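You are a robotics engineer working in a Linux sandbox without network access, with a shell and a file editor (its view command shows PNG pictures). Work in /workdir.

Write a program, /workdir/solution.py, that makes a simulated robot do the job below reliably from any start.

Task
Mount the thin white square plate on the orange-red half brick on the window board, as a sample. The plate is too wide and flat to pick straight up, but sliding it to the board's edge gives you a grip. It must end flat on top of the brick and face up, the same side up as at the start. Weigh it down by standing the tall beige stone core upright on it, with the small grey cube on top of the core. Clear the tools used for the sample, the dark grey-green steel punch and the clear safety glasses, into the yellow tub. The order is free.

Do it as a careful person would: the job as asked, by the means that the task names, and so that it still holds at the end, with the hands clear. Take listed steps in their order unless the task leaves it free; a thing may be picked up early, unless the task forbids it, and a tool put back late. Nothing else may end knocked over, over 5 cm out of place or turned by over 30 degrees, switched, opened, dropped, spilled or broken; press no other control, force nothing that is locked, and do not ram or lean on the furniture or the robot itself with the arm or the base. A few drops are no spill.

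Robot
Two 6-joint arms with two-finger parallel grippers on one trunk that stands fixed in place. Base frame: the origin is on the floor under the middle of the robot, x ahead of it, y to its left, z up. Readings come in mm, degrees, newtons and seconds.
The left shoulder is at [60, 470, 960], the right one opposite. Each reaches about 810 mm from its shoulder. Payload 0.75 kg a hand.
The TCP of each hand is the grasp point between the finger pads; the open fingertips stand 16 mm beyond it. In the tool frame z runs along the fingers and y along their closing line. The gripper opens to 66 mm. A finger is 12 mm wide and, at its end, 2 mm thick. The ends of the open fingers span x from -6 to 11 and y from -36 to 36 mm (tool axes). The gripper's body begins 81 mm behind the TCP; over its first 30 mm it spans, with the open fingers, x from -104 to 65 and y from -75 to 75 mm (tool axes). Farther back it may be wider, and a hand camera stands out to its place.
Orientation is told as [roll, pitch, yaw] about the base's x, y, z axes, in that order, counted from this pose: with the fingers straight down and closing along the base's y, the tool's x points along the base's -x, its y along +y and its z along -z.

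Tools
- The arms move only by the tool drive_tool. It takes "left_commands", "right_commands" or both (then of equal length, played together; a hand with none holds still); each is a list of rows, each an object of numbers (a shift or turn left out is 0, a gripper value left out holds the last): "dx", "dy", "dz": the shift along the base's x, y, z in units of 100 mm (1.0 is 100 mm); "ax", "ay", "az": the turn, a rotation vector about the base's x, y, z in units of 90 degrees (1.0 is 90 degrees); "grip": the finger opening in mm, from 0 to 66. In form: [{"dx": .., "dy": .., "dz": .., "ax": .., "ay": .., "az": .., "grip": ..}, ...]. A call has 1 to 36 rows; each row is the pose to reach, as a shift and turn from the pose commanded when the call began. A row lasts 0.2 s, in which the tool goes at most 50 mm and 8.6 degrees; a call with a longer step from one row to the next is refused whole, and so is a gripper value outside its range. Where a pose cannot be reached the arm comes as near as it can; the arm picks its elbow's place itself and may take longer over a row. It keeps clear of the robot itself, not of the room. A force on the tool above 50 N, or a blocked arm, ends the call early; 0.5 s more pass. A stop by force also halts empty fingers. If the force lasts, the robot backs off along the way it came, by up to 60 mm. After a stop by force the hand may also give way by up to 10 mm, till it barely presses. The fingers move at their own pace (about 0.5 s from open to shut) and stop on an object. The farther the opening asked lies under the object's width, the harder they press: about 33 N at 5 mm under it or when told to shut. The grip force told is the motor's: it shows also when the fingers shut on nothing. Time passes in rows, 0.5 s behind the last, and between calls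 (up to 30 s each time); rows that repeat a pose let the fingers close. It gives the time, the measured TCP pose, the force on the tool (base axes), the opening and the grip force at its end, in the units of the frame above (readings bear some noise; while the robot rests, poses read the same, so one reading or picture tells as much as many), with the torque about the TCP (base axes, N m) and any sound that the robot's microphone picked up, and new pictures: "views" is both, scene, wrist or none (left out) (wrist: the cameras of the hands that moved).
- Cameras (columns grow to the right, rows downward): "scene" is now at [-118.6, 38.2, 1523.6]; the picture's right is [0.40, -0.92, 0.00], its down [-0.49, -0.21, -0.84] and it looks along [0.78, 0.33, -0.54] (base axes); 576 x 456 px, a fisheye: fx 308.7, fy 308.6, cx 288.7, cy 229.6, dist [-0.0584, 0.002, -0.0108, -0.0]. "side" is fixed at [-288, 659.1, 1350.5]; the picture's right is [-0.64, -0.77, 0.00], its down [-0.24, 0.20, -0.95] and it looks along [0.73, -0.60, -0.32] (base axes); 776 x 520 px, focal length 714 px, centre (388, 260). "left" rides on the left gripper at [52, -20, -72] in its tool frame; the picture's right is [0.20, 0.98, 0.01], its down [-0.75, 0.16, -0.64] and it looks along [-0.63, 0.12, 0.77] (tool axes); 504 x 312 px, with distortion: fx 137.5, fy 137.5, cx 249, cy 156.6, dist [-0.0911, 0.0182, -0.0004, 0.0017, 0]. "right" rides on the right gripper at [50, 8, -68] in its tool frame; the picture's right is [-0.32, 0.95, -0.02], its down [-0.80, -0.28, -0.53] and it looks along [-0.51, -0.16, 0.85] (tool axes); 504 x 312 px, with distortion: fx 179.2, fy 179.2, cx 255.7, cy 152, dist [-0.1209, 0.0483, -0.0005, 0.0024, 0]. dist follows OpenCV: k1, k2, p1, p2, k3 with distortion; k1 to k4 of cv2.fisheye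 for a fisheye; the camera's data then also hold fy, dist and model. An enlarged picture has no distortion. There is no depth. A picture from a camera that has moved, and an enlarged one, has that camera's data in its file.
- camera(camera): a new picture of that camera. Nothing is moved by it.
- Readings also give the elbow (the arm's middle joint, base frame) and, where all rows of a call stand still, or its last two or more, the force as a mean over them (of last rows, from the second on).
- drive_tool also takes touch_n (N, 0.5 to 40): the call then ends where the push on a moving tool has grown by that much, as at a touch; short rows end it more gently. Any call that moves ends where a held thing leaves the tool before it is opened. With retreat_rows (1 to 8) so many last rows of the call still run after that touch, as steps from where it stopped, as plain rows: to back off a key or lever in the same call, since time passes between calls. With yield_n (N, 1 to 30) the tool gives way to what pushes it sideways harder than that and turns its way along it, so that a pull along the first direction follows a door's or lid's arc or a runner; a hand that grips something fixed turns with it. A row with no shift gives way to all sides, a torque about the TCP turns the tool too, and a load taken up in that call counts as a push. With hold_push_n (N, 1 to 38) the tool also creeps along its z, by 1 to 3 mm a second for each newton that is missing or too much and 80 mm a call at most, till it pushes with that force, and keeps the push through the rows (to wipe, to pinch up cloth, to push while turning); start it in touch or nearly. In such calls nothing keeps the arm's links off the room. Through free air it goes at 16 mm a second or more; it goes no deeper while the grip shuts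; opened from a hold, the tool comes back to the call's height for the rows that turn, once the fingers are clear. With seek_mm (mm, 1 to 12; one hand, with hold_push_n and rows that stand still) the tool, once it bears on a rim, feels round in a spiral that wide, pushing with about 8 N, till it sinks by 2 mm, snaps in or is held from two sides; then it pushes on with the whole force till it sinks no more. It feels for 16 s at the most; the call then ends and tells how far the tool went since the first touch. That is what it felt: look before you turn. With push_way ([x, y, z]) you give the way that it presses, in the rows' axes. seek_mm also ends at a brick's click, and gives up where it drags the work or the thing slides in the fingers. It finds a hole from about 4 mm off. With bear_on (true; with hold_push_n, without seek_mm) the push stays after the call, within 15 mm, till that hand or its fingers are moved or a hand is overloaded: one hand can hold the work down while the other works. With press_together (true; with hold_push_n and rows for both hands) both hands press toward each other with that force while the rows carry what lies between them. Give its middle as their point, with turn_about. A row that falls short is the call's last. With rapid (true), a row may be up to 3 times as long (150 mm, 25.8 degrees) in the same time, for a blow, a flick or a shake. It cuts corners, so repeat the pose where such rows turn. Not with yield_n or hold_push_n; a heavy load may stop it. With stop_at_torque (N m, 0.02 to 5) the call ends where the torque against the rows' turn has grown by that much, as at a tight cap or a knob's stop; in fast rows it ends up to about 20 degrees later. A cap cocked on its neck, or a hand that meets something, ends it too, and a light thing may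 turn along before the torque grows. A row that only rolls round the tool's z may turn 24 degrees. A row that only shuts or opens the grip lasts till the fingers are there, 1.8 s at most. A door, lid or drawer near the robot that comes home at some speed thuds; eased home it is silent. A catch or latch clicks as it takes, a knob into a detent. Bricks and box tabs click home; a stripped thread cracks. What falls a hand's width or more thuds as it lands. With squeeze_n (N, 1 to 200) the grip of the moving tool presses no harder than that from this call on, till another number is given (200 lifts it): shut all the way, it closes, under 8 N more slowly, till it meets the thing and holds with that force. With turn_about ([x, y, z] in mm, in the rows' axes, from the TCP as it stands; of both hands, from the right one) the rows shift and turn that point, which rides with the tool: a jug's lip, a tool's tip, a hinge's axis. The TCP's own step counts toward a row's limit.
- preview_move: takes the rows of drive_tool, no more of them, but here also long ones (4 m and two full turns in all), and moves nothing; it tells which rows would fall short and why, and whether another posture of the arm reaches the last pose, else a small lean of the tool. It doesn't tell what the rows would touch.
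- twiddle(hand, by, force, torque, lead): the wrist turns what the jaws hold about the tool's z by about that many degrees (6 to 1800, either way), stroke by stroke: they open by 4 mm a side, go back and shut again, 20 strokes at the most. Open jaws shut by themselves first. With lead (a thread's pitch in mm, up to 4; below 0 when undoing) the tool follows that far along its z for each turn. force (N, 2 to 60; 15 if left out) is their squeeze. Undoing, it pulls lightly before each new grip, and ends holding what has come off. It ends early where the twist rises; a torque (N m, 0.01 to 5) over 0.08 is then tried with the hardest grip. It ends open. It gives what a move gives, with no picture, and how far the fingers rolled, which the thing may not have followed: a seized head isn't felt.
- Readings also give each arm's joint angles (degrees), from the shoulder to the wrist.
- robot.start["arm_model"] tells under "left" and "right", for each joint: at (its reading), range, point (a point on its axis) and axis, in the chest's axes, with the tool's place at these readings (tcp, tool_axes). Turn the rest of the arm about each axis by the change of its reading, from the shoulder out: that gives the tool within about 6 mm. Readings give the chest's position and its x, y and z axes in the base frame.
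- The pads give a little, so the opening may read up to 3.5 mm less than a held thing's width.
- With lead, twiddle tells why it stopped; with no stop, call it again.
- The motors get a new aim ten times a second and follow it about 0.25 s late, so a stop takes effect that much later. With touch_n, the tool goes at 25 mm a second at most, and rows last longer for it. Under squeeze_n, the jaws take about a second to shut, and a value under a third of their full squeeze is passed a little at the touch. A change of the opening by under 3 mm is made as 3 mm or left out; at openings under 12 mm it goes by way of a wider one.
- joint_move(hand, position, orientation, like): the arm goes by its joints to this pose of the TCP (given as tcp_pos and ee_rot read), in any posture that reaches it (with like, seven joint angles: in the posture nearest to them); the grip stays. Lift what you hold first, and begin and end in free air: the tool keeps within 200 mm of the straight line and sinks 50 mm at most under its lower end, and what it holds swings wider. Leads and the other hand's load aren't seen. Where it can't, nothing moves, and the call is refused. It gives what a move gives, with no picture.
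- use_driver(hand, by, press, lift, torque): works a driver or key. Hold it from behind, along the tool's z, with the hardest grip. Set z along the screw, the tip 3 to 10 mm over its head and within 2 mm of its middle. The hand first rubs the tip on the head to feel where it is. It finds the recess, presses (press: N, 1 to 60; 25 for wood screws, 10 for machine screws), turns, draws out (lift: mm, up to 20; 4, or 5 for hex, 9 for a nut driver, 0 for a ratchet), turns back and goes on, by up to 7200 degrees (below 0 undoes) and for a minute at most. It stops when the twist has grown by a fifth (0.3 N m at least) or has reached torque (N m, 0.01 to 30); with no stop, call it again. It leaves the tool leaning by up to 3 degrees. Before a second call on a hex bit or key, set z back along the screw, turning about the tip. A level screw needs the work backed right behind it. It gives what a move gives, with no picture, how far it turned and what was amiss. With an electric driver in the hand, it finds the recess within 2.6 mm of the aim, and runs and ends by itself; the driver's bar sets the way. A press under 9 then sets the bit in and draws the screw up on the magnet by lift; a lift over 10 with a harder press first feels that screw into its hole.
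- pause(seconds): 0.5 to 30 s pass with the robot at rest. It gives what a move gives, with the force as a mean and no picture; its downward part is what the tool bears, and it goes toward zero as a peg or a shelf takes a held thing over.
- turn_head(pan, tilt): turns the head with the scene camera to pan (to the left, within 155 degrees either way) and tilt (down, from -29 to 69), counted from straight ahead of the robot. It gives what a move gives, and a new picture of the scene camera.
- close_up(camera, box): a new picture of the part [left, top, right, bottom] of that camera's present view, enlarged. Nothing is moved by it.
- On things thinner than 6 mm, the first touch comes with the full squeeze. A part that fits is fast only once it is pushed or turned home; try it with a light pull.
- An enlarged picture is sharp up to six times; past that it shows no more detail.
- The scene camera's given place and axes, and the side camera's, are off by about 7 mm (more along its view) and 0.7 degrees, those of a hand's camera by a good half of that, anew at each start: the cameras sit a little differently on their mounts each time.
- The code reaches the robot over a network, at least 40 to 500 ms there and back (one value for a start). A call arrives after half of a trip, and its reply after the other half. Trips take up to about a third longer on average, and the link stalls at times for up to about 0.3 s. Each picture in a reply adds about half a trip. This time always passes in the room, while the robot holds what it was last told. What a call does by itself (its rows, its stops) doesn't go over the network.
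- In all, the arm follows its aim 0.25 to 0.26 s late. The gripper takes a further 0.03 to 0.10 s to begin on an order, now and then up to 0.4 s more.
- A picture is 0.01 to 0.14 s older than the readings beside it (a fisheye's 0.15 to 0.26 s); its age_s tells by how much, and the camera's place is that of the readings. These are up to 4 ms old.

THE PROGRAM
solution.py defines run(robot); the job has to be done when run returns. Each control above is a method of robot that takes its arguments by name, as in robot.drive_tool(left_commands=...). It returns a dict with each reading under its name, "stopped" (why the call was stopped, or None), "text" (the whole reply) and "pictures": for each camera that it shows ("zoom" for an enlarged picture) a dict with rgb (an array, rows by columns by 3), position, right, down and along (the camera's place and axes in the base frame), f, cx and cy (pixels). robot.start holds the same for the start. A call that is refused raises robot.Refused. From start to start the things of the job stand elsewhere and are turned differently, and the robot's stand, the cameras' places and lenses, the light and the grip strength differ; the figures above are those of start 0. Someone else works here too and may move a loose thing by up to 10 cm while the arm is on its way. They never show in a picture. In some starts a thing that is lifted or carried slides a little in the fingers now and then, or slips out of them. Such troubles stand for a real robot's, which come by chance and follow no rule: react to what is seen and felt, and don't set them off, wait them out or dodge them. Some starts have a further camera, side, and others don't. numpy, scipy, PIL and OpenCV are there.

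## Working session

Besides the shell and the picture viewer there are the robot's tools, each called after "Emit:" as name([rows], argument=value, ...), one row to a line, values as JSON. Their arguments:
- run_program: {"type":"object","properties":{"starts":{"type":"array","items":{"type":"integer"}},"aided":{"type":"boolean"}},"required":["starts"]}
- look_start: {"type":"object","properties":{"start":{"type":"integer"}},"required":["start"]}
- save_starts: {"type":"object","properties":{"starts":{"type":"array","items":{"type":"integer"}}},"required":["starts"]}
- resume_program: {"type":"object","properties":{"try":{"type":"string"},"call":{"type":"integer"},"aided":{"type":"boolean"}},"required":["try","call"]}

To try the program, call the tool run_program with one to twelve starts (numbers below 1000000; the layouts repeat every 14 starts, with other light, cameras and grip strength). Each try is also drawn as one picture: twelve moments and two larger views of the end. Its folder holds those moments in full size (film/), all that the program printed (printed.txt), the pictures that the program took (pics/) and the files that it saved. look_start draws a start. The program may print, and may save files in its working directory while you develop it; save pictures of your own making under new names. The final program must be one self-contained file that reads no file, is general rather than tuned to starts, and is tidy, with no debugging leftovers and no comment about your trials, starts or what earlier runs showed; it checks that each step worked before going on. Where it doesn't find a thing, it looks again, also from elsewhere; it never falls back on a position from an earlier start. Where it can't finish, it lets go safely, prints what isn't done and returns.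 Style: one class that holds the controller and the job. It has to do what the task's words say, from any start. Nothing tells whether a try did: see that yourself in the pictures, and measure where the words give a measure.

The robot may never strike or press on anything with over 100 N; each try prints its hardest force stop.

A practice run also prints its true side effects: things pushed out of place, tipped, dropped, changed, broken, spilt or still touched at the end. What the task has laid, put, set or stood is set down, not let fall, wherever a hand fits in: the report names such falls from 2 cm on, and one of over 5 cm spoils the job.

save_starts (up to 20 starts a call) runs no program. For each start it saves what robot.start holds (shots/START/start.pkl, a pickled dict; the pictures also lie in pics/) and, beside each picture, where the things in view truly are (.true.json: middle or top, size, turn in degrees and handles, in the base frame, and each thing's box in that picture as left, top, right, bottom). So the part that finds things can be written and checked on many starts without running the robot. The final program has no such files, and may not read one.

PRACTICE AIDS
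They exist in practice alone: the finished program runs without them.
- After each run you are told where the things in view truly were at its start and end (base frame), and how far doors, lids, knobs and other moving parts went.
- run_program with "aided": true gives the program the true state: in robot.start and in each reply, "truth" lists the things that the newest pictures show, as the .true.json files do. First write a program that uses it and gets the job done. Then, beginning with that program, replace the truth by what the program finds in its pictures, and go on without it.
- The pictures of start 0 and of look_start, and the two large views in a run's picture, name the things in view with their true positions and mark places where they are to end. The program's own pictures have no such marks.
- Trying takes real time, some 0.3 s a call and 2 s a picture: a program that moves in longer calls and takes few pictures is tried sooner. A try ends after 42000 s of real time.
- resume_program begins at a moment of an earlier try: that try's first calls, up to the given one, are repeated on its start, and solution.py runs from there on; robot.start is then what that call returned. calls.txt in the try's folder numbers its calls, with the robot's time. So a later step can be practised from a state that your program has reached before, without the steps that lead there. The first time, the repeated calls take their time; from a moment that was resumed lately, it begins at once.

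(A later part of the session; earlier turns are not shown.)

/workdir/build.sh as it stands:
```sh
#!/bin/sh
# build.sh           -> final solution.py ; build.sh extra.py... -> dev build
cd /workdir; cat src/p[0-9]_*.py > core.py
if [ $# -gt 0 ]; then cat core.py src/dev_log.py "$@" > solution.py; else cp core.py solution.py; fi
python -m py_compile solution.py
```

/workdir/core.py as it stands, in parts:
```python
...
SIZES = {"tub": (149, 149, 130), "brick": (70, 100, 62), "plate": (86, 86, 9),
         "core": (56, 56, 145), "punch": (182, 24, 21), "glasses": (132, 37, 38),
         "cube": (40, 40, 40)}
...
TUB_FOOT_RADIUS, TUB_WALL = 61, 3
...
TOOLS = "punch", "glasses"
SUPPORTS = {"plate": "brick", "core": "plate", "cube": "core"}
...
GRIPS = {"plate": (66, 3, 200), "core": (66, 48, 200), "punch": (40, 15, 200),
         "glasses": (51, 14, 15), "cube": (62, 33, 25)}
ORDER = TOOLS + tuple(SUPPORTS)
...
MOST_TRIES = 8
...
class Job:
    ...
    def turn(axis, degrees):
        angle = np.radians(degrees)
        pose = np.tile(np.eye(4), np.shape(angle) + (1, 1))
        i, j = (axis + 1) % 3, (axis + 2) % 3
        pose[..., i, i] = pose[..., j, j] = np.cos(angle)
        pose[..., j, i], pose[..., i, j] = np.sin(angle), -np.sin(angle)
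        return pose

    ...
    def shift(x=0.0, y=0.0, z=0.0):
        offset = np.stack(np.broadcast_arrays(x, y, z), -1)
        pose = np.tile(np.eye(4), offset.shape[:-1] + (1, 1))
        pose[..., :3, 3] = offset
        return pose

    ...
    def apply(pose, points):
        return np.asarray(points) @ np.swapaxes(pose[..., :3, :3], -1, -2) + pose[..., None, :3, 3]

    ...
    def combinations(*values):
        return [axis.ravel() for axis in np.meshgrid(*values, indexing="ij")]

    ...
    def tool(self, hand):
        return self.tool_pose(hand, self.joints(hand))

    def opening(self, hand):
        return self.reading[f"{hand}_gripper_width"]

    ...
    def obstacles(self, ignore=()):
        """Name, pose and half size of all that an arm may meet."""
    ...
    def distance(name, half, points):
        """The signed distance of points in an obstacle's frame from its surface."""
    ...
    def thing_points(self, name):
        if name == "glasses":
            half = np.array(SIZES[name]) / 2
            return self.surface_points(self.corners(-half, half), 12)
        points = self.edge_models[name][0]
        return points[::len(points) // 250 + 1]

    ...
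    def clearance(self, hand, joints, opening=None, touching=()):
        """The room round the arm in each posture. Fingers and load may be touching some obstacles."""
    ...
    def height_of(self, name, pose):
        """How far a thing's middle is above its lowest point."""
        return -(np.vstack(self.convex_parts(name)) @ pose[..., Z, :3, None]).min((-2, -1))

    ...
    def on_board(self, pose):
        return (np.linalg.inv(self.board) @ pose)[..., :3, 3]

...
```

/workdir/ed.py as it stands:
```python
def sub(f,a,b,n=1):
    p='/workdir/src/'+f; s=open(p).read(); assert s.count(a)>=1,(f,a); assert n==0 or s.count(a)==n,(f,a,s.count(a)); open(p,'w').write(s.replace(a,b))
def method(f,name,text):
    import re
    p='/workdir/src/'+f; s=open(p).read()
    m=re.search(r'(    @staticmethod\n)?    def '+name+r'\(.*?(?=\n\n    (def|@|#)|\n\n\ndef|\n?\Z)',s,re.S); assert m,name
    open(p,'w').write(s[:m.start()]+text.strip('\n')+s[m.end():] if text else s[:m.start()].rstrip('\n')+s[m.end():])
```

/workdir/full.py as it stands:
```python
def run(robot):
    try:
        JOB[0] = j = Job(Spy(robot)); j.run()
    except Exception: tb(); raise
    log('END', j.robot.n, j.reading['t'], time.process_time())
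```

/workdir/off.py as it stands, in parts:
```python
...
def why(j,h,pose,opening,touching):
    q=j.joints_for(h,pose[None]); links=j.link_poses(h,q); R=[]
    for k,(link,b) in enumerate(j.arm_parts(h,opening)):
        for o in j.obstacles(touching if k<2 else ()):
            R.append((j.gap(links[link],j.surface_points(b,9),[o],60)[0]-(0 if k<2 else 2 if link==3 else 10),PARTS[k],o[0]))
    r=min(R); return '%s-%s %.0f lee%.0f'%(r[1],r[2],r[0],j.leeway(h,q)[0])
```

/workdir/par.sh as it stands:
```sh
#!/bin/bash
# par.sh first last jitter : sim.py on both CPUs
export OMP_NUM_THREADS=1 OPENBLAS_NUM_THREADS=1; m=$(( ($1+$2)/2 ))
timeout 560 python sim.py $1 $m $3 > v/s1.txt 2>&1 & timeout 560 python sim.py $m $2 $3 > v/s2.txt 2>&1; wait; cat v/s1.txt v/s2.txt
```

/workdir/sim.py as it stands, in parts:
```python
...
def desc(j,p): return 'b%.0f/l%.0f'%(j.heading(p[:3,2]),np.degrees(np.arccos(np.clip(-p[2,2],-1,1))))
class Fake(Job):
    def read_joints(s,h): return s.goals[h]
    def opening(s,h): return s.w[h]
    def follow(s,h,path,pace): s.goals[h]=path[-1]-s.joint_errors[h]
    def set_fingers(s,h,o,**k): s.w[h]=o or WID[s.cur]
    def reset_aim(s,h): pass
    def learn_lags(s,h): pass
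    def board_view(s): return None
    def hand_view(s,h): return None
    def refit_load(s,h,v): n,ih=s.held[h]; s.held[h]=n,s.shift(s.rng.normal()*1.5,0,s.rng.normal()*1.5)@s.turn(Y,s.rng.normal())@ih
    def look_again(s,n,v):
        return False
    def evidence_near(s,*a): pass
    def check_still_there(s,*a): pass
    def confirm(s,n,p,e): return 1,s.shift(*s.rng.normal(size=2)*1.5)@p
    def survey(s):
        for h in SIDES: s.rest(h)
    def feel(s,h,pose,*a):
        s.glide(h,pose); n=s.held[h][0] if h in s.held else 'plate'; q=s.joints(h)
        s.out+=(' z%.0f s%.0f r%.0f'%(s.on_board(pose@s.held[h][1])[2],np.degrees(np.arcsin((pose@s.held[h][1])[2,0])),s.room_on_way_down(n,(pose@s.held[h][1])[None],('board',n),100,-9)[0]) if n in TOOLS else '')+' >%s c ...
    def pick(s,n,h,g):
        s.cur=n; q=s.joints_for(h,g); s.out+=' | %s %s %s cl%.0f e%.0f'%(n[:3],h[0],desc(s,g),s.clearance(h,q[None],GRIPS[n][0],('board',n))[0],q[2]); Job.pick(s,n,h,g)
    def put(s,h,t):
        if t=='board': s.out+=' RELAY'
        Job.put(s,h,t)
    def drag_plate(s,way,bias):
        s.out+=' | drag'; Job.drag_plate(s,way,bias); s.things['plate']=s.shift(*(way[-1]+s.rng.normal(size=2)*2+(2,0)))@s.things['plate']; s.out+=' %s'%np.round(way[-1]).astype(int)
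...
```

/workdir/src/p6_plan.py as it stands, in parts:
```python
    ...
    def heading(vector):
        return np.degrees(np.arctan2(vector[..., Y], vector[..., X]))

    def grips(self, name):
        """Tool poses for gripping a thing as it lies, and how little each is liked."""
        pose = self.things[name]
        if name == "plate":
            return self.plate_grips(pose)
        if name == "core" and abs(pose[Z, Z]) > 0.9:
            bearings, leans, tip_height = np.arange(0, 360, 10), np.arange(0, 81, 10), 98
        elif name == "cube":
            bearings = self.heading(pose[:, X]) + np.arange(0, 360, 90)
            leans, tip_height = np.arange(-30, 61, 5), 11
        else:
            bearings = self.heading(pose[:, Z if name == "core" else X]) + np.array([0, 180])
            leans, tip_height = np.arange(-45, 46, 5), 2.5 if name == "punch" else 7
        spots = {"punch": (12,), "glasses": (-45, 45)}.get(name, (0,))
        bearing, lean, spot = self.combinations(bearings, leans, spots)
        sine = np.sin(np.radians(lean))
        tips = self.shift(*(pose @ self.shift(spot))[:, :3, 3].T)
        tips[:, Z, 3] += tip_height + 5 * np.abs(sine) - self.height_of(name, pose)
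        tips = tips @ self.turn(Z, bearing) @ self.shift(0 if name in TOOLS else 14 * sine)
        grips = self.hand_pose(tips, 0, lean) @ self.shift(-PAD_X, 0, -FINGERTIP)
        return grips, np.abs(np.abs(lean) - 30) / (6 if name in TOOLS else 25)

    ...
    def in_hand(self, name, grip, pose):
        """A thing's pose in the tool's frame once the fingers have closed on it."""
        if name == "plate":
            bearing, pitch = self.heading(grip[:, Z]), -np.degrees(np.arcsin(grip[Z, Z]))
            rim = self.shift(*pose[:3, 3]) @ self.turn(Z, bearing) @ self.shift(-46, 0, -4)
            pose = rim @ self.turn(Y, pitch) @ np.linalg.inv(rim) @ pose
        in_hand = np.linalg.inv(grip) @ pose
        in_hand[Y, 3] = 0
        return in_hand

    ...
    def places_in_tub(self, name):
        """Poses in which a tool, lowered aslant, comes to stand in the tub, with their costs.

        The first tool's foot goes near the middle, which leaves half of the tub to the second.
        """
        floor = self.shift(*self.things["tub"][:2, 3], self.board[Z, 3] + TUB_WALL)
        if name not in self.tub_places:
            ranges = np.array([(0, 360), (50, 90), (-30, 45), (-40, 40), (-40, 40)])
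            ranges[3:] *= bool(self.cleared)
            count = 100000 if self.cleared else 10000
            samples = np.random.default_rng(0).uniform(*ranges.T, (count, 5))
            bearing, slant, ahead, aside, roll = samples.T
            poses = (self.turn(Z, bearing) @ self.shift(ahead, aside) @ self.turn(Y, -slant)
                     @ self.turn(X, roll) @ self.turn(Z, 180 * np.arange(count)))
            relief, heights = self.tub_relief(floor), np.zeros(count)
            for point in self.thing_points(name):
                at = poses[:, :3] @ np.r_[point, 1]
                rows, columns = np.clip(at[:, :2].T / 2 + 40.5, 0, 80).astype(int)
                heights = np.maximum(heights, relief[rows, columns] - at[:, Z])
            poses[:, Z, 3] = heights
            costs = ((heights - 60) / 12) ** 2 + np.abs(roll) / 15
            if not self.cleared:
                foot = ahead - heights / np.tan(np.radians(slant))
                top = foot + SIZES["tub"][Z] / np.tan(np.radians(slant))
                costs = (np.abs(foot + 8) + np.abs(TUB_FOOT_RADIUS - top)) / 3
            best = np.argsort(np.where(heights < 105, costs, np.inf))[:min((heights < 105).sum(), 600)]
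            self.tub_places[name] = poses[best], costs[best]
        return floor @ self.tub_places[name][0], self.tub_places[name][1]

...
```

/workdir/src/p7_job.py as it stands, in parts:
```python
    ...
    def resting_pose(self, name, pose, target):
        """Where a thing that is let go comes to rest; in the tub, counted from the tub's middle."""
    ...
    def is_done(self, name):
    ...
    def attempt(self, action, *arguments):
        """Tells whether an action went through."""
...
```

```bash
cd /workdir && python - <<'E'
from ed import *
sub('p6_plan.py','''        bearing, lean, spot = self.combinations(bearings, leans, spots)
''','''        askews = np.arange(-16, 17, 8) if name == "cube" else (0,)
        bearing, lean, spot, askew = self.combinations(bearings, leans, spots, askews)
''')
sub('p6_plan.py','tips = tips @ self.turn(Z, bearing) @','tips = tips @ self.turn(Z, bearing + askew) @')
sub('p6_plan.py','/ (6 if name in TOOLS else 25)','/ (6 if name in TOOLS else 25) + (askew / 7) ** 2')
sub('p6_plan.py','''        in_hand = np.linalg.inv(grip) @ pose
''','''        if name == "cube":
            askew = (self.heading(grip[:, Y]) - self.heading(pose[:, X]) + 45) % 90 - 45
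            pose = pose @ self.turn(Z, askew)
        in_hand = np.linalg.inv(grip) @ pose
''')
s=open('sim.py').read()
s=s.replace("""' >%s cl%.0f e%.0f'%(desc(s,pose),s.clearance(h,q[None],GRIPS[n][0] if h in s.held else None,('board',n,'brick',SUPPORTS.get(n)))[0],q[2])""","""' >%s %s e%.0f'%(desc(s,pose),wy(s,h,pose,GRIPS[n][0] if h in s.held else 28,('board',n,'brick',SUPPORTS.get(n))),q[2])""")
s=s.replace("""' | %s %s %s cl%.0f e%.0f'%(n[:3],h[0],desc(s,g),s.clearance(h,q[None],GRIPS[n][0],('board',n))[0],q[2])""","""' | %s %s %s %s e%.0f'%(n[:3],h[0],desc(s,g),wy(s,h,g,GRIPS[n][0],('board',n)),q[2])""")
s=s.replace("class Fake","def wy(*a):\n    w=why(*a).split(); return w[0]+w[1] if int(w[1])<10 else ''\nclass Fake")
open('sim.py','w').write(s)
E
./build.sh;  ./par.sh 0 11 0 | head -30 | sed 's/| drag[^|]*//g; s/| pla[^|]*//; s/| cor[^|]*//'
```

```text
                                                                                                                                                                                                        ~~^^^^^^^^^^^^^^^^^^^^^^^^^^^^^^^^^^^^^^^^^^^^^^^^^^^^^^^^^^^^^^^^^^^^^^^^^^^^^^^^^
  File "/workdir/sim.py", line 9, in wy
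    w=why(*a).split(); return w[0]+w[1] if int(w[1])<10 else ''
                                           ~~~^^^^^^
ValueError: invalid literal for int() with base 10: 'wall'

5 L19 OK 79s  | pun l b89/l20 f-glasses4 e75 z100 s62 r4 >b-58/l41  e120 | gla l b90/l25  e69 z73 s66 r5 >b49/l40 rail-punch5 e110 | cub l b-5/l50  e99 >b-70/l50  e47
6 L21 OK 45s  | pun l b90/l30 f-glasses9 e83 z86 s65 r7 >b-68/l34  e102 | gla l b74/l30  e90 z81 s-66 r4 >b-42/l36  e112 | cub l b1/l45  e107 >b-50/l46  e73
7 L25 OK 47s  | pun l b-96/l20  e80 z99 s63 r3 >b35/l43 d405-tub7 e100 | gla l b84/l30  e73 z74 s69 r4 >b20/l39  e109 | cub l b-8/l50 cam-board8 e79 >b-60/l49  e51
                                                                                                                                                                                                        ~~^^^^^^^^^^^^^^^^^^^^^^^^^^^^^^^^^^^^^^^^^^^^^^^^^^^^^^^^^^^^^^^^^^^^^^^^^^^^^^^^^
  File "/workdir/sim.py", line 9, in wy
    w=why(*a).split(); return w[0]+w[1] if int(w[1])<10 else ''
                                           ~~~^^^^^^
ValueError: invalid literal for int() with base 10: 'wall'
```

```bash
cd /workdir && python - <<'E'
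from ed import *
sub('p6_plan.py','''                costs = (np.abs(foot + 8) + np.abs(TUB_FOOT_RADIUS - top)) / 3
''','''                costs = (np.abs(foot + 8) + np.abs(TUB_FOOT_RADIUS - top)) / 3
                costs += heights - self.height_of(name, poses)
''')
E
sed -i 's/w=why(\*a).split()/w=why(*a).rsplit(" ",2)/' sim.py
./build.sh;  ./par.sh 0 11 0 | head -30 | sed 's/| drag[^|]*//g; s/| pla[^|]*//; s/| cor[^|]*//'
```

```text
0 L3 OK 64s  | pun l b-93/l15 f-glasses2 e111 z88 s67 r15 >b44/l52 rail-tub-2 e124 | gla l b-89/l25  e126 z83 s69 r4 >b20/l46  e130 | cub l b13/l50  e88 >b-70/l50  e55
1 L14 OK 53s  | pun l b97/l30 f-glasses5 e73 z86 s64 r5 >b54/l33  e110 | gla l b-84/l30  e125 z77 s68 r4 >b47/l37  e113 | cub l b73/l45  e80 >b-50/l45  e57
2 L15 OK 51s  | pun l b88/l25 f-glasses3 e53 z86 s64 r5 >b54/l37 d405-tub8 e80 | gla l b80/l30  e64 z81 s-72 r4 >b28/l43  e98 | cub l b-16/l55 cam-board2 e81 >b-60/l56  e45
3 L16 OK 35s  | pun l b68/l30  e63 z86 s65 r7 >b-68/l35  e92 | gla l b68/l30  e85 z79 s68 r4 >b-59/l35  e96 | cub l b11/l50  e63 >b-60/l51  e49
4 L18 OK 66s  | pun l b109/l15  e53 z87 s65 r12 >b-46/l52 rail-tub-3 e111 | gla l b96/l30  e69 z81 s-66 r4 >b-42/l36  e101 | cub l b16/l50 rail-tub7 e88 >b-60/l49  e42
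5 L19 OK 78s  | pun l b89/l30 f-glasses2 e66 z86 s64 r5 >b54/l33  e105 | gla l b90/l25  e69 z83 s69 r4 >b20/l42  e121 | cub l b-5/l50  e99 >b-70/l50  e47
6 L21 OK 45s  | pun l b90/l30 f-glasses9 e83 z86 s65 r7 >b-68/l34  e102 | gla l b74/l30  e90 z81 s-66 r4 >b-42/l36  e112 | cub l b1/l45  e107 >b-50/l46  e73
7 L25 OK 44s  | pun l b-96/l20  e80 z84 s62 r3 >b49/l42 rail-tub2 e96 | gla l b84/l30  e72 z83 s68 r4 >b47/l37  e91 | cub l b-8/l50 cam-board8 e79 >b-60/l49  e51
8 L20 OK 51s  | pun l b98/l30  e80 z87 s66 r11 >b35/l38  e124 | gla l b93/l30  e83 z81 s69 r5 >b19/l37  e128 | cub l b-20/l50 f-window5 e108 >b-60/l50  e62
9 L22 OK 48s  | pun l b112/l30  e90 z86 s64 r7 >b-42/l33  e112 | gla l b97/l30  e124 z79 s-66 r3 >b-42/l37  e116 | cub l b-2/l45 f-window8 e106 >b-30/l43  e82
10 L26 OK 52s  | pun l b-81/l35 k-cube5 e102 z88 s-63 r7 >b23/l28 rail-tub6 e97 | gla l b-84/l30  e114 z85 s64 r3 >b40/l35  e93 | cub l b60/l30  e61 RELAY >b15/l30  e64 | cub r b15/l30  e60 >b-0/l30  e78
```

```bash
cd /workdir && python - <<'E'
from ed import *
method('p6_plan.py','tub_relief','''
    def lowered(self, name, poses, floor):
        """Poses over the tub's floor, each lowered till the thing nearly meets the tub or its content."""
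        x, y, z = np.mgrid[-80:81:2, -80:81:2, 0:200:2]
        taken = (np.hypot(x, y) > SIZES["tub"][X] / 2) & (z < SIZES["tub"][Z])
        for other, pose, half in self.obstacles():
            if other in ("tub", *self.cleared):
                local = self.apply(np.linalg.inv(pose) @ floor, np.stack([x, y, z], -1))
                taken |= self.distance(other, half, local) < 4
        relief, rises = (taken * z).max(-1), 0
        for point in self.thing_points(name):
            at = poses[:, :3] @ np.r_[point, 1]
            rows, columns = np.clip(at[:, :2].T / 2 + 40.5, 0, 80).astype(int)
            rises = np.maximum(rises, relief[rows, columns] - at[:, Z])
        return self.shift(z=rises) @ poses
''')
method('p6_plan.py','places_in_tub','''
    def places_in_tub(self, name):
        """Poses in which a tool stands aslant in the tub, or nearly, and how little each is liked.

        The first tool leans on the rim, and steeply, which leaves half of the tub to the second.
        """
        floor = self.shift(*self.things["tub"][:2, 3], self.board[Z, 3] + TUB_WALL)
        if name not in self.tub_places:
            if self.cleared:
                ranges = np.transpose([(0, 360), (50, 90), (-30, 45), (-40, 40), (-40, 40), (0, 2)])
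                samples = np.random.default_rng(0).uniform(*ranges, (100000, 6))
                bearing, slant, ahead, aside, roll, flip = samples.T
            else:
                bearing, slant, aside, roll, flip = self.combinations(
                    np.arange(0, 360, 10), np.arange(49, 66, 2), 0, 0, (0, 1))
                slope = np.radians(slant)
                ahead = 50 - SIZES["tub"][Z] / np.tan(slope) + SIZES[name][X] / 2 * np.cos(slope)
            poses = (self.turn(Z, bearing) @ self.shift(ahead, aside) @ self.turn(Y, -slant)
                     @ self.turn(X, roll) @ self.turn(Z, 180 * np.floor(flip)))
            poses = self.lowered(name, poses, floor)
            heights = poses[:, Z, 3]
            costs = ((heights - 60) / 12) ** 2 + np.abs(roll) / 15 if self.cleared else (65 - slant) / 1.5
            best = [i for i in np.argsort(costs)[:650] if heights[i] < 110]
            self.tub_places[name] = poses[best], costs[best]
        return floor @ self.tub_places[name][0], self.tub_places[name][1]
''')
E
./build.sh;  ./par.sh 0 11 2 | head -30 | sed 's/| drag[^|]*//g; s/| pla[^|]*//; s/| cor[^|]*//'
```

```text
0 L3 FAIL 32s  moved punch !!no hand gets at the punch !!no hand gets at the punch !!no hand gets at the punch | gla l b82/l30  e76 z71 s-65 r6 >b40/l36  e119 | cub l b-20/l50  e108 >b-70/l50  e56 !!no hand gets at the punch
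1 L14 OK 41s  moved punch | pun l b-97/l40 cam-punch8 e106 z89 s-65 r13 >b50/l25  e111 | gla l b-78/l30  e129 z91 s65 r4 >b51/l35  e111 | cub l b23/l45  e114 >b-50/l45  e65
2 L15 OK 20s  moved core !!no hand gets at the punch !!no hand gets at the punch !!no hand gets at the punch | gla l b88/l20 f-punch2 e64 z71 s-65 r6 >b40/l45  e88 | cub l b22/l55 cam-board2 e34 >b-60/l56  e41 | pun l b85/l25  e51 z91 s55 r4 >b-24/l29 f-tub2 e95
3 L16 OK 53s  moved tub | pun l b71/l30  e51 z86 s65 r11 >b40/l34  e93 | gla l b58/l30  e85 z81 s65 r4 >b51/l34  e87 | cub l b-6/l55 cam-board3 e73 !!the cube can't be set down as it is held !!the cube can't be set down as it is held RELAY >b15/l53 cam-board7 e74 | cub r b15/l45  e58 >b0/l44  e85
4 L18 OK 66s  moved core | pun l b118/l10  e57 z100 s51 r5 >b60/l40  e82 | gla l b100/l30  e67 z111 s-85 r4 >b-30/l56  e110 | cub l b49/l50  e57 >b-60/l49  e44
5 L19 OK 78s  moved plate | pun l b-100/l10 f-glasses2 e96 RELAY z10 s0 r13 >b-78/l10  e71 | pun l b-78/l25 cam-glasses8 e88 z89 s-65 r13 >b30/l39 rail-tub-3 e118 | gla l b85/l25  e65 z89 s68 r3 >b31/l44  e115 | cub l b-5/l50  e95 >b-70/l50  e42
6 L21 OK 45s  moved core | pun l b84/l30  e87 z86 s65 r11 >b-50/l35  e106 | gla l b74/l30  e94 z85 s-62 r4 >b-46/l32  e104 | cub l b40/l45 f-window8 e89 >b-30/l45  e72
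7 L25 OK 66s  moved core | pun l b-90/l25  e83 z86 s65 r11 >b40/l41 rail-tub9 e99 | gla l b78/l30  e75 z81 s65 r4 >b51/l34  e89 | cub l b-49/l45  e83 >b-60/l45  e38
8 L20 OK 48s  moved glasses !!no hand gets at the punch !!no hand gets at the punch !!no hand gets at the punch | gla l b-83/l15 f-punch7 e126 z70 s-61 r9 >b40/l47 rail-tub7 e127 | cub l b32/l50  e73 >b-60/l50  e60 | pun l b94/l30  e82 z92 s53 r4 >b117/l25 f-tub4 e106
9 L22 OK 37s  moved brick | pun l b116/l30  e92 z86 s65 r11 >b-50/l36  e113 | gla l b97/l30  e125 z85 s-62 r4 >b-46/l31  e110 | cub l b-2/l45 f-window8 e107 >b-30/l44  e83
10 L26 OK 82s  moved plate | pun l b-85/l35 k-cube9 e102 z89 s-65 r13 >b30/l29 rail-tub4 e97 | gla l b-80/l30  e116 z89 s68 r3 >b31/l39  e100 | cub l b11/l35  e92 RELAY >b-15/l36  e83 | cub r b67/l20  e57 >b10/l19  e69
```

```bash
cd /workdir && python - <<'E'
from ed import *
method('p7_job.py','work','''
    def work(self):
        """Surveys the board and takes a step, till all is done or has failed too often."""
        tried, failed = [], []
        for _ in range(40):
            if not self.attempt(self.survey):
                continue
            ready = [name for name in ORDER if not self.is_done(name) and tried.count(name) < MOST_TRIES
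                     and (SUPPORTS.get(name) not in SUPPORTS or self.is_done(SUPPORTS[name]))]
            if not ready:
                break
            name = min(ready, key=lambda name: failed.count(name) // 2)
            tried.append(name)
            failed = [] if self.attempt(self.advance, name) else failed + [name]
            for hand in list(self.held):
                self.recover(hand)
''')
method('p7_job.py','recover','''
    def still_holds(self, hand):
        """Tells whether a hand has its load yet. A tool lost over the tub is taken to be in it."""
        if hand not in self.held:
            return False
        name, in_hand = self.held[hand]
        self.attempt(self.set_fingers, hand, 0)
        if self.opening(hand) >= GRIPS[name][1]:
            return True
        del self.held[hand]
        pose, tub = self.tool(hand) @ in_hand, self.things.get("tub")
        if name in TOOLS and np.linalg.norm((pose - tub)[:2, 3]) < SIZES["tub"][X] / 2:
            pose[:3, 3] = *tub[:2, 3], self.board[Z, 3] + TUB_WALL + self.height_of(name, pose)
            self.cleared[name] = self.resting_pose(name, pose, "tub")
        return False

    def recover(self, hand):
        """Empties a hand after a setback: its load goes to its place, the board, or straight down."""
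        name = self.held[hand][0]
        for target in [SUPPORTS.get(name, "tub")] * 2 + ["board"] * 2:
            if self.still_holds(hand):
                self.attempt(self.put, hand, target)
        if self.still_holds(hand):
            self.attempt(self.feel, hand, self.tool(hand), 0, self.on_board(self.tool(hand))[Z])
            self.attempt(self.let_go, hand, "board")
''')
E
./build.sh full.py
```

```text
(no output)
```

Emit:
run_program(starts=[14,15,17,18,19,20], aided=true)

```text
start 14: the program crashed; ended at 190 s after 69 calls; force stops 0; side effects: none; picture: runs/018_start14/film.png
truly, at the start (base frame, mm): safety glasses middle [344.0, 154.0, 880.0], turned 96.0 degrees; rinsing tub middle [445.0, 423.0, 926.0], turned 28.0 degrees; masonry punch middle [404.0, 220.0, 871.0], turned -83.0 degrees; blank face plate middle [518.0, 65.0, 865.0], turned -113.0 degrees; half brick middle [387.0, -49.0, 892.0], turned 11.0 degrees; stone core middle [559.0, -54.0, 933.0], turned 47.0 degrees; cement mortar cube middle [481.0, 289.0, 881.0], turned 73.0 degrees; yellow card middle [314.0, 513.0, 862.0], its own corners [[286.0, 537.0, 861.0], [293.0, 483.0, 861.0], [342.0, 489.0, 861.0], [336.0, 543.0, 861.0]], 100% lying open
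truly, at the end (base frame, mm): safety glasses middle [344.0, 154.0, 880.0], turned 96.0 degrees; rinsing tub middle [445.0, 423.0, 926.0], turned 28.0 degrees; masonry punch middle [404.0, 220.0, 871.0], turned -83.0 degrees; blank face plate middle [518.0, 65.0, 865.0], turned -113.0 degrees; half brick middle [387.0, -49.0, 892.0], turned 11.0 degrees; stone core middle [559.0, -54.0, 933.0], turned 47.0 degrees; cement mortar cube middle [481.0, 289.0, 881.0], turned 73.0 degrees; yellow card middle [314.0, 513.0, 862.0], its own corners [[286.0, 537.0, 861.0], [293.0, 483.0, 861.0], [342.0, 489.0, 861.0], [336.0, 543.0, 861.0]], 100% lying open; scrap of red barrier tape middle [489.0, -156.0, 866.0], its own corners [[408.0, -160.0, 861.0], [427.0, -208.0, 865.0], [569.0, -153.0, 863.0], [552.0, -106.0, 861.0]], 81% lying open
truly, parts that move: laser level head turns from 0 (shut) to 360 (open) degrees: 0 at the start, 0 to 0 on the way, 0 at the end; laser level power button slides from 0 (shut) to 3 (open) mm: -0 at the start, -0 to -0 on the way, -0 at the end; front window right casement turns from 0 (shut) to 75 (open) degrees: 0 at the start, 0 to 0 on the way, 0 at the end; front window left casement turns from 0 (shut) to 75 (open) degrees: 0 at the start, 0 to 0 on the way, 0 at the end
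Traceback (most recent call last):
  File "solution.py", line 1606, in run
    JOB[0] = j = Job(Spy(robot)); j.run()
                                  ~~~~~^^
  File "solution.py", line 1505, in run
    self.work()
    ~~~~~~~~~^^
  File "solution.py", line 1499, in work
    failed = [] if self.attempt(self.advance, name) else failed + [name]
                   ~~~~~~~~~~~~^^^^^^^^^^^^^^^^^^^^
  File "solution.py", line 1481, in attempt
    action(*arguments)
    ~~~~~~^^^^^^^^^^^^
  File "solution.py", line 1566, in g
    try: r = f(self, *a, **k)
             ~^^^^^^^^^^^^^^^
  File "solution.py", line 1450, in advance
    self.pick(name, hand, grip)
    ~~~~~~~~~^^^^^^^^^^^^^^^^^^
  File "solution.py", line 1566, in g
    try: r = f(self, *a, **k)
             ~^^^^^^^^^^^^^^^
  File "solution.py", line 1331, in pick
    self.check_still_there(hand, name)
    ~~~~~~~~~~~~~~~~~~~~~~^^^^^^^^^^^^
  File "solution.py", line 1370, in check_still_there
    if self.has_moved(name, [self.scene_view(space), self.hand_view(hand)], doubt=False):
       ~~~~~~~~~~~~~~^^^^^^^^^^^^^^^^^^^^^^^^^^^^^^^^^^^^^^^^^^^^^^^^^^^^^^^^^^^^^^^^^^^
  File "solution.py", line 1570, in g
    if after: after(self, r, *a, **k)
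              ~~~~~^^^^^^^^^^^^^^^^^^
TypeError: <lambda>() got an unexpected keyword argument 'doubt'

start 15: the program crashed; ended at 181 s after 69 calls; force stops 0; side effects: none; picture: runs/018_start15/film.png
truly, at the start (base frame, mm): safety glasses middle [396.0, 186.0, 884.0], turned 80.0 degrees; rinsing tub middle [529.0, 323.0, 930.0], turned -107.0 degrees; masonry punch middle [452.0, 172.0, 876.0], turned -92.0 degrees; blank face plate middle [405.0, 6.0, 870.0], turned 151.0 degrees; half brick middle [401.0, -122.0, 896.0], turned -1.0 degrees; stone core middle [521.0, -89.0, 938.0], turned -143.0 degrees; cement mortar cube middle [557.0, 64.0, 885.0], turned -24.0 degrees; scrap of red barrier tape middle [494.0, -219.0, 871.0], its own corners [[413.0, -211.0, 865.0], [425.0, -261.0, 869.0], [574.0, -227.0, 868.0], [563.0, -179.0, 865.0]], 81% lying open
truly, at the end (base frame, mm): safety glasses middle [396.0, 186.0, 884.0], turned 80.0 degrees; rinsing tub middle [529.0, 323.0, 930.0], turned -107.0 degrees; masonry punch middle [452.0, 172.0, 876.0], turned -92.0 degrees; blank face plate middle [405.0, 6.0, 870.0], turned 151.0 degrees; half brick middle [401.0, -122.0, 896.0], turned -1.0 degrees; stone core middle [521.0, -89.0, 938.0], turned -143.0 degrees; cement mortar cube middle [557.0, 64.0, 885.0], turned -24.0 degrees; yellow card middle [414.0, 468.0, 866.0], its own corners [[390.0, 496.0, 865.0], [388.0, 441.0, 865.0], [438.0, 440.0, 865.0], [440.0, 495.0, 866.0]], 100% lying open; scrap of red barrier tape middle [494.0, -219.0, 871.0], its own corners [[413.0, -211.0, 865.0], [425.0, -261.0, 869.0], [574.0, -227.0, 868.0], [563.0, -179.0, 865.0]], 81% lying open; laser level middle [503.0,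 601.0, 986.0], turned -105.0 degrees
truly, parts that move: laser level head turns from 0 (shut) to 360 (open) degrees: 0 at the start, 0 to 0 on the way, 0 at the end; laser level power button slides from 0 (shut) to 3 (open) mm: -0 at the start, -0 to -0 on the way, -0 at the end; front window right casement turns from 0 (shut) to 75 (open) degrees: 0 at the start, 0 to 0 on the way, 0 at the end
Traceback (most recent call last):
  File "solution.py", line 1606, in run
    JOB[0] = j = Job(Spy(robot)); j.run()
                                  ~~~~~^^
  File "solution.py", line 1505, in run
    self.work()
    ~~~~~~~~~^^
  File "solution.py", line 1499, in work
    failed = [] if self.attempt(self.advance, name) else failed + [name]
                   ~~~~~~~~~~~~^^^^^^^^^^^^^^^^^^^^
  File "solution.py", line 1481, in attempt
    action(*arguments)
    ~~~~~~^^^^^^^^^^^^
  File "solution.py", line 1566, in g
    try: r = f(self, *a, **k)
             ~^^^^^^^^^^^^^^^
  File "solution.py", line 1450, in advance
    self.pick(name, hand, grip)
    ~~~~~~~~~^^^^^^^^^^^^^^^^^^
  File "solution.py", line 1566, in g
    try: r = f(self, *a, **k)
             ~^^^^^^^^^^^^^^^
  File "solution.py", line 1331, in pick
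    self.check_still_there(hand, name)
    ~~~~~~~~~~~~~~~~~~~~~~^^^^^^^^^^^^
  File "solution.py", line 1370, in check_still_there
    if self.has_moved(name, [self.scene_view(space), self.hand_view(hand)], doubt=False):
       ~~~~~~~~~~~~~~^^^^^^^^^^^^^^^^^^^^^^^^^^^^^^^^^^^^^^^^^^^^^^^^^^^^^^^^^^^^^^^^^^^
  File "solution.py", line 1570, in g
    if after: after(self, r, *a, **k)
              ~~~~~^^^^^^^^^^^^^^^^^^
TypeError: <lambda>() got an unexpected keyword argument 'doubt'

start 17: the program crashed; ended at 213 s after 67 calls; force stops 0; side effects: none; picture: runs/018_start17/film.png
truly, at the start (base frame, mm): safety glasses middle [314.0, 172.0, 893.0], turned 91.0 degrees; rinsing tub middle [406.0, 395.0, 939.0], turned 3.0 degrees; masonry punch middle [371.0, 212.0, 884.0], turned 87.0 degrees; blank face plate middle [327.0, 18.0, 878.0], turned -112.0 degrees; half brick middle [294.0, -121.0, 905.0], turned 82.0 degrees; stone core middle [448.0, -110.0, 946.0], turned 95.0 degrees; cement mortar cube middle [483.0, 123.0, 894.0], turned 103.0 degrees; long batten middle [182.0, -1026.0, 987.0], turned -92.0 degrees
truly, at the end (base frame, mm): safety glasses middle [314.0, 172.0, 893.0], turned 91.0 degrees; rinsing tub middle [406.0, 395.0, 939.0], turned 3.0 degrees; masonry punch middle [371.0, 212.0, 884.0], turned 87.0 degrees; blank face plate middle [327.0, 18.0, 878.0], turned -112.0 degrees; half brick middle [294.0, -121.0, 905.0], turned 82.0 degrees; stone core middle [448.0, -110.0, 946.0], turned 95.0 degrees; cement mortar cube middle [483.0, 123.0, 894.0], turned 103.0 degrees; yellow card middle [324.0, 476.0, 875.0], its own corners [[300.0, 504.0, 874.0], [298.0, 449.0, 874.0], [347.0, 447.0, 874.0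], [350.0, 502.0, 874.0]], 100% lying open; laser level middle [415.0, 607.0, 994.0], turned -106.0 degrees; scrap of red barrier tape middle [392.0, -212.0, 879.0], its own corners [[312.0, -204.0, 874.0], [323.0, -254.0, 878.0], [472.0, -222.0, 876.0], [462.0, -173.0, 874.0]], 81% lying open
truly, parts that move: laser level head turns from 0 (shut) to 360 (open) degrees: 0 at the start, 0 to 0 on the way, 0 at the end; laser level power button slides from 0 (shut) to 3 (open) mm: -0 at the start, -0 to -0 on the way, -0 at the end; front window left casement turns from 0 (shut) to 75 (open) degrees: 0 at the start, 0 to 0 on the way, 0 at the end; front window right casement turns from 0 (shut) to 75 (open) degrees: 0 at the start, 0 to 0 on the way, 0 at the end
Traceback (most recent call last):
  File "solution.py", line 1606, in run
    JOB[0] = j = Job(Spy(robot)); j.run()
                                  ~~~~~^^
  File "solution.py", line 1505, in run
    self.work()
    ~~~~~~~~~^^
  File "solution.py", line 1499, in work
    failed = [] if self.attempt(self.advance, name) else failed + [name]
                   ~~~~~~~~~~~~^^^^^^^^^^^^^^^^^^^^
  File "solution.py", line 1481, in attempt
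    action(*arguments)
    ~~~~~~^^^^^^^^^^^^
  File "solution.py", line 1566, in g
    try: r = f(self, *a, **k)
             ~^^^^^^^^^^^^^^^
  File "solution.py", line 1450, in advance
    self.pick(name, hand, grip)
    ~~~~~~~~~^^^^^^^^^^^^^^^^^^
  File "solution.py", line 1566, in g
    try: r = f(self, *a, **k)
             ~^^^^^^^^^^^^^^^
  File "solution.py", line 1331, in pick
    self.check_still_there(hand, name)
    ~~~~~~~~~~~~~~~~~~~~~~^^^^^^^^^^^^
  File "solution.py", line 1370, in check_still_there
    if self.has_moved(name, [self.scene_view(space), self.hand_view(hand)], doubt=False):
       ~~~~~~~~~~~~~~^^^^^^^^^^^^^^^^^^^^^^^^^^^^^^^^^^^^^^^^^^^^^^^^^^^^^^^^^^^^^^^^^^^
  File "solution.py", line 1570, in g
    if after: after(self, r, *a, **k)
              ~~~~~^^^^^^^^^^^^^^^^^^
TypeError: <lambda>() got an unexpected keyword argument 'doubt'

start 18: the program crashed; ended at 233 s after 79 calls; force stops 0; side effects: none; picture: runs/018_start18/film.png
truly, at the start (base frame, mm): safety glasses middle [393.0, 236.0, 892.0], turned 96.0 degrees; rinsing tub middle [518.0, 343.0, 938.0], turned -98.0 degrees; masonry punch middle [466.0, 181.0, 883.0], turned -71.0 degrees; blank face plate middle [457.0, 22.0, 877.0], turned 90.0 degrees; half brick middle [387.0, -102.0, 904.0], turned -87.0 degrees; stone core middle [505.0, -76.0, 945.0], turned 25.0 degrees; cement mortar cube middle [561.0, 205.0, 893.0], turned -90.0 degrees; long batten middle [272.0, -1017.0, 985.0], turned -92.0 degrees; yellow card middle [402.0, 485.0, 874.0], its own corners [[378.0, 513.0, 873.0], [376.0, 458.0, 873.0], [426.0, 457.0, 873.0], [428.0, 512.0, 873.0]], 100% lying open
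truly, at the end (base frame, mm): safety glasses middle [393.0, 236.0, 892.0], turned 96.0 degrees; rinsing tub middle [477.0, 330.0, 938.0], turned -98.0 degrees; masonry punch middle [466.0, 181.0, 883.0], turned -71.0 degrees; blank face plate middle [457.0, 22.0, 877.0], turned 90.0 degrees; half brick middle [387.0, -102.0, 904.0], turned -87.0 degrees; stone core middle [505.0, -76.0, 945.0], turned 25.0 degrees; cement mortar cube middle [561.0, 205.0, 893.0], turned -90.0 degrees; yellow card middle [402.0, 485.0, 874.0], its own corners [[378.0, 513.0, 873.0], [376.0, 458.0, 873.0], [426.0, 457.0, 873.0], [428.0, 512.0, 873.0]], 100% lying open; scrap of red barrier tape middle [476.0, -202.0, 878.0], its own corners [[395.0, -194.0, 873.0], [407.0, -244.0, 877.0], [556.0, -211.0, 875.0], [546.0, -163.0, 873.0]], 81% lying open; laser level middle [492.0, 617.0, 993.0], turned -106.0 degrees
truly, parts that move: laser level head turns from 0 (shut) to 360 (open) degrees: 0 at the start, 0 to 0 on the way, 0 at the end; laser level power button slides from 0 (shut) to 3 (open) mm: -0 at the start, -0 to -0 on the way, -0 at the end; front window left casement turns from 0 (shut) to 75 (open) degrees: 0 at the start, 0 to 0 on the way, 0 at the end; front window right casement turns from 0 (shut) to 75 (open) degrees: 0 at the start, 0 to 0 on the way, 0 at the end
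Setback: something has been moved
Traceback (most recent call last):
  File "solution.py", line 1606, in run
    JOB[0] = j = Job(Spy(robot)); j.run()
                                  ~~~~~^^
  File "solution.py", line 1505, in run
    self.work()
    ~~~~~~~~~^^
  File "solution.py", line 1499, in work
    failed = [] if self.attempt(self.advance, name) else failed + [name]
                   ~~~~~~~~~~~~^^^^^^^^^^^^^^^^^^^^
  File "solution.py", line 1481, in attempt
    action(*arguments)
    ~~~~~~^^^^^^^^^^^^
  File "solution.py", line 1566, in g
    try: r = f(self, *a, **k)
             ~^^^^^^^^^^^^^^^
  File "solution.py", line 1450, in advance
    self.pick(name, hand, grip)
    ~~~~~~~~~^^^^^^^^^^^^^^^^^^
  File "solution.py", line 1566, in g
    try: r = f(self, *a, **k)
             ~^^^^^^^^^^^^^^^
  File "solution.py", line 1331, in pick
    self.check_still_there(hand, name)
    ~~~~~~~~~~~~~~~~~~~~~~^^^^^^^^^^^^
  File "solution.py", line 1370, in check_still_there
    if self.has_moved(name, [self.scene_view(space), self.hand_view(hand)], doubt=False):
       ~~~~~~~~~~~~~~^^^^^^^^^^^^^^^^^^^^^^^^^^^^^^^^^^^^^^^^^^^^^^^^^^^^^^^^^^^^^^^^^^^
  File "solution.py", line 1570, in g
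    if after: after(self, r, *a, **k)
              ~~~~~^^^^^^^^^^^^^^^^^^
TypeError: <lambda>() got an unexpected keyword argument 'doubt'

start 19: the program crashed; ended at 210 s after 72 calls; force stops 0; side effects: none; picture: runs/018_start19/film.png
truly, at the start (base frame, mm): safety glasses middle [285.0, 139.0, 889.0], turned -90.0 degrees; rinsing tub middle [403.0, 314.0, 936.0], turned -96.0 degrees; masonry punch middle [349.0, 145.0, 881.0], turned -91.0 degrees; blank face plate middle [411.0, -14.0, 875.0], turned -158.0 degrees; half brick middle [327.0, -129.0, 901.0], turned -177.0 degrees; stone core middle [416.0, -133.0, 943.0], turned -8.0 degrees; cement mortar cube middle [430.0, 83.0, 890.0], turned -95.0 degrees; yellow card middle [272.0, 441.0, 871.0], its own corners [[246.0, 468.0, 871.0], [248.0, 413.0, 871.0], [298.0, 415.0, 871.0], [296.0, 470.0, 871.0]], 100% lying open; front window right casement middle [591.0, -7.0, 1452.0], turned to 0.0 degrees (shut 0.0, open 75.0); laser level head middle [356.0, 579.0, 1025.0], turned to 0.0 degrees (shut 0.0, open 360.0)
truly, at the end (base frame, mm): safety glasses middle [285.0, 139.0, 889.0], turned -90.0 degrees; rinsing tub middle [403.0, 314.0, 936.0], turned -96.0 degrees; masonry punch middle [349.0, 145.0, 881.0], turned -91.0 degrees; blank face plate middle [411.0, -14.0, 875.0], turned -158.0 degrees; half brick middle [327.0, -129.0, 901.0], turned -177.0 degrees; stone core middle [416.0, -133.0, 943.0], turned -8.0 degrees; cement mortar cube middle [430.0, 83.0, 890.0], turned -95.0 degrees; yellow card middle [272.0, 441.0, 871.0], its own corners [[246.0, 468.0, 871.0], [248.0, 413.0, 871.0], [298.0, 415.0, 871.0], [296.0, 470.0, 871.0]], 100% lying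 open; scrap of red barrier tape middle [399.0, -238.0, 876.0], its own corners [[318.0, -236.0, 871.0], [333.0, -285.0, 875.0], [479.0, -241.0, 873.0], [465.0, -193.0, 871.0]], 81% lying open
truly, parts that move: front window right casement turns from 0 (shut) to 75 (open) degrees: 0 at the start, 0 to 0 on the way, 0 at the end; laser level head turns from 0 (shut) to 360 (open) degrees: 0 at the start, 0 to 0 on the way, 0 at the end; laser level power button slides from 0 (shut) to 3 (open) mm: -0 at the start, -0 to -0 on the way, -0 at the end; front window left casement turns from 0 (shut) to 75 (open) degrees: 0 at the start, 0 to 0 on the way, 0 at the end
Traceback (most recent call last):
  File "solution.py", line 1606, in run
    JOB[0] = j = Job(Spy(robot)); j.run()
                                  ~~~~~^^
  File "solution.py", line 1505, in run
    self.work()
    ~~~~~~~~~^^
  File "solution.py", line 1499, in work
    failed = [] if self.attempt(self.advance, name) else failed + [name]
                   ~~~~~~~~~~~~^^^^^^^^^^^^^^^^^^^^
  File "solution.py", line 1481, in attempt
    action(*arguments)
    ~~~~~~^^^^^^^^^^^^
  File "solution.py", line 1566, in g
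    try: r = f(self, *a, **k)
             ~^^^^^^^^^^^^^^^
  File "solution.py", line 1450, in advance
    self.pick(name, hand, grip)
    ~~~~~~~~~^^^^^^^^^^^^^^^^^^
  File "solution.py", line 1566, in g
    try: r = f(self, *a, **k)
             ~^^^^^^^^^^^^^^^
  File "solution.py", line 1331, in pick
    self.check_still_there(hand, name)
    ~~~~~~~~~~~~~~~~~~~~~~^^^^^^^^^^^^
  File "solution.py", line 1370, in check_still_there
    if self.has_moved(name, [self.scene_view(space), self.hand_view(hand)], doubt=False):
       ~~~~~~~~~~~~~~^^^^^^^^^^^^^^^^^^^^^^^^^^^^^^^^^^^^^^^^^^^^^^^^^^^^^^^^^^^^^^^^^^^
  File "solution.py", line 1570, in g
    if after: after(self, r, *a, **k)
              ~~~~~^^^^^^^^^^^^^^^^^^
TypeError: <lambda>() got an unexpected keyword argument 'doubt'

start 20: the program crashed; ended at 263 s after 91 calls; force stops 0; side effects: none; picture: runs/018_start20/film.png
truly, at the start (base frame, mm): safety glasses middle [286.0, 203.0, 884.0], turned -87.0 degrees; rinsing tub middle [402.0, 402.0, 930.0], turned 82.0 degrees; masonry punch middle [370.0, 221.0, 875.0], turned -82.0 degrees; blank face plate middle [365.0, 51.0, 870.0], turned 76.0 degrees; half brick middle [350.0, -81.0, 896.0], turned -55.0 degrees; stone core middle [477.0, -25.0, 938.0], turned -134.0 degrees; cement mortar cube middle [473.0, 127.0, 885.0], turned -126.0 degrees; long batten middle [302.0, -1007.0, 978.0], turned -85.0 degrees; yellow card middle [260.0, 501.0, 866.0], its own corners [[232.0, 526.0, 865.0], [237.0, 471.0, 865.0], [287.0, 475.0, 865.0], [282.0, 530.0, 865.0]], 100% lying open; front window right casement middle [595.0, 64.0, 1447.0], turned to 0.0 degrees (shut 0.0, open 75.0)
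truly, at the end (base frame, mm): safety glasses middle [286.0, 203.0, 884.0], turned -87.0 degrees; rinsing tub middle [402.0, 402.0, 930.0], turned 82.0 degrees; masonry punch middle [370.0, 221.0, 875.0], turned -82.0 degrees; blank face plate middle [365.0, 51.0, 870.0], turned 76.0 degrees; half brick middle [350.0, -81.0, 896.0], turned -55.0 degrees; stone core middle [477.0, -25.0, 938.0], turned -134.0 degrees; cement mortar cube middle [473.0, 127.0, 885.0], turned -126.0 degrees; scrap of red barrier tape middle [411.0, -174.0, 871.0], its own corners [[330.0, -175.0, 865.0], [347.0, -223.0, 869.0], [492.0, -174.0, 867.0], [476.0, -127.0, 865.0]], 81% lying open; yellow card middle [260.0, 501.0, 866.0], its own corners [[232.0, 526.0, 865.0], [237.0, 471.0, 865.0], [287.0, 475.0, 865.0], [282.0, 530.0, 865.0]], 100% lying open
truly, parts that move: front window right casement turns from 0 (shut) to 75 (open) degrees: 0 at the start, 0 to 0 on the way, 0 at the end; laser level head turns from 0 (shut) to 360 (open) degrees: 0 at the start, 0 to 0 on the way, 0 at the end; laser level power button slides from 0 (shut) to 3 (open) mm: -0 at the start, -0 to -0 on the way, -0 at the end; front window left casement turns from 0 (shut) to 75 (open) degrees: 0 at the start, 0 to 0 on the way, 0 at the end
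Setback: something has been moved
Setback: something has been moved
Traceback (most recent call last):
  File "solution.py", line 1606, in run
    JOB[0] = j = Job(Spy(robot)); j.run()
                                  ~~~~~^^
  File "solution.py", line 1505, in run
    self.work()
    ~~~~~~~~~^^
  File "solution.py", line 1499, in work
    failed = [] if self.attempt(self.advance, name) else failed + [name]
                   ~~~~~~~~~~~~^^^^^^^^^^^^^^^^^^^^
  File "solution.py", line 1481, in attempt
    action(*arguments)
    ~~~~~~^^^^^^^^^^^^
  File "solution.py", line 1566, in g
    try: r = f(self, *a, **k)
             ~^^^^^^^^^^^^^^^
  File "solution.py", line 1450, in advance
    self.pick(name, hand, grip)
    ~~~~~~~~~^^^^^^^^^^^^^^^^^^
  File "solution.py", line 1566, in g
    try: r = f(self, *a, **k)
             ~^^^^^^^^^^^^^^^
  File "solution.py", line 1331, in pick
    self.check_still_there(hand, name)
    ~~~~~~~~~~~~~~~~~~~~~~^^^^^^^^^^^^
  File "solution.py", line 1370, in check_still_there
    if self.has_moved(name, [self.scene_view(space), self.hand_view(hand)], doubt=False):
       ~~~~~~~~~~~~~~^^^^^^^^^^^^^^^^^^^^^^^^^^^^^^^^^^^^^^^^^^^^^^^^^^^^^^^^^^^^^^^^^^^
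  File "solution.py", line 1570, in g
    if after: after(self, r, *a, **k)
              ~~~~~^^^^^^^^^^^^^^^^^^
TypeError: <lambda>() got an unexpected keyword argument 'doubt'
```

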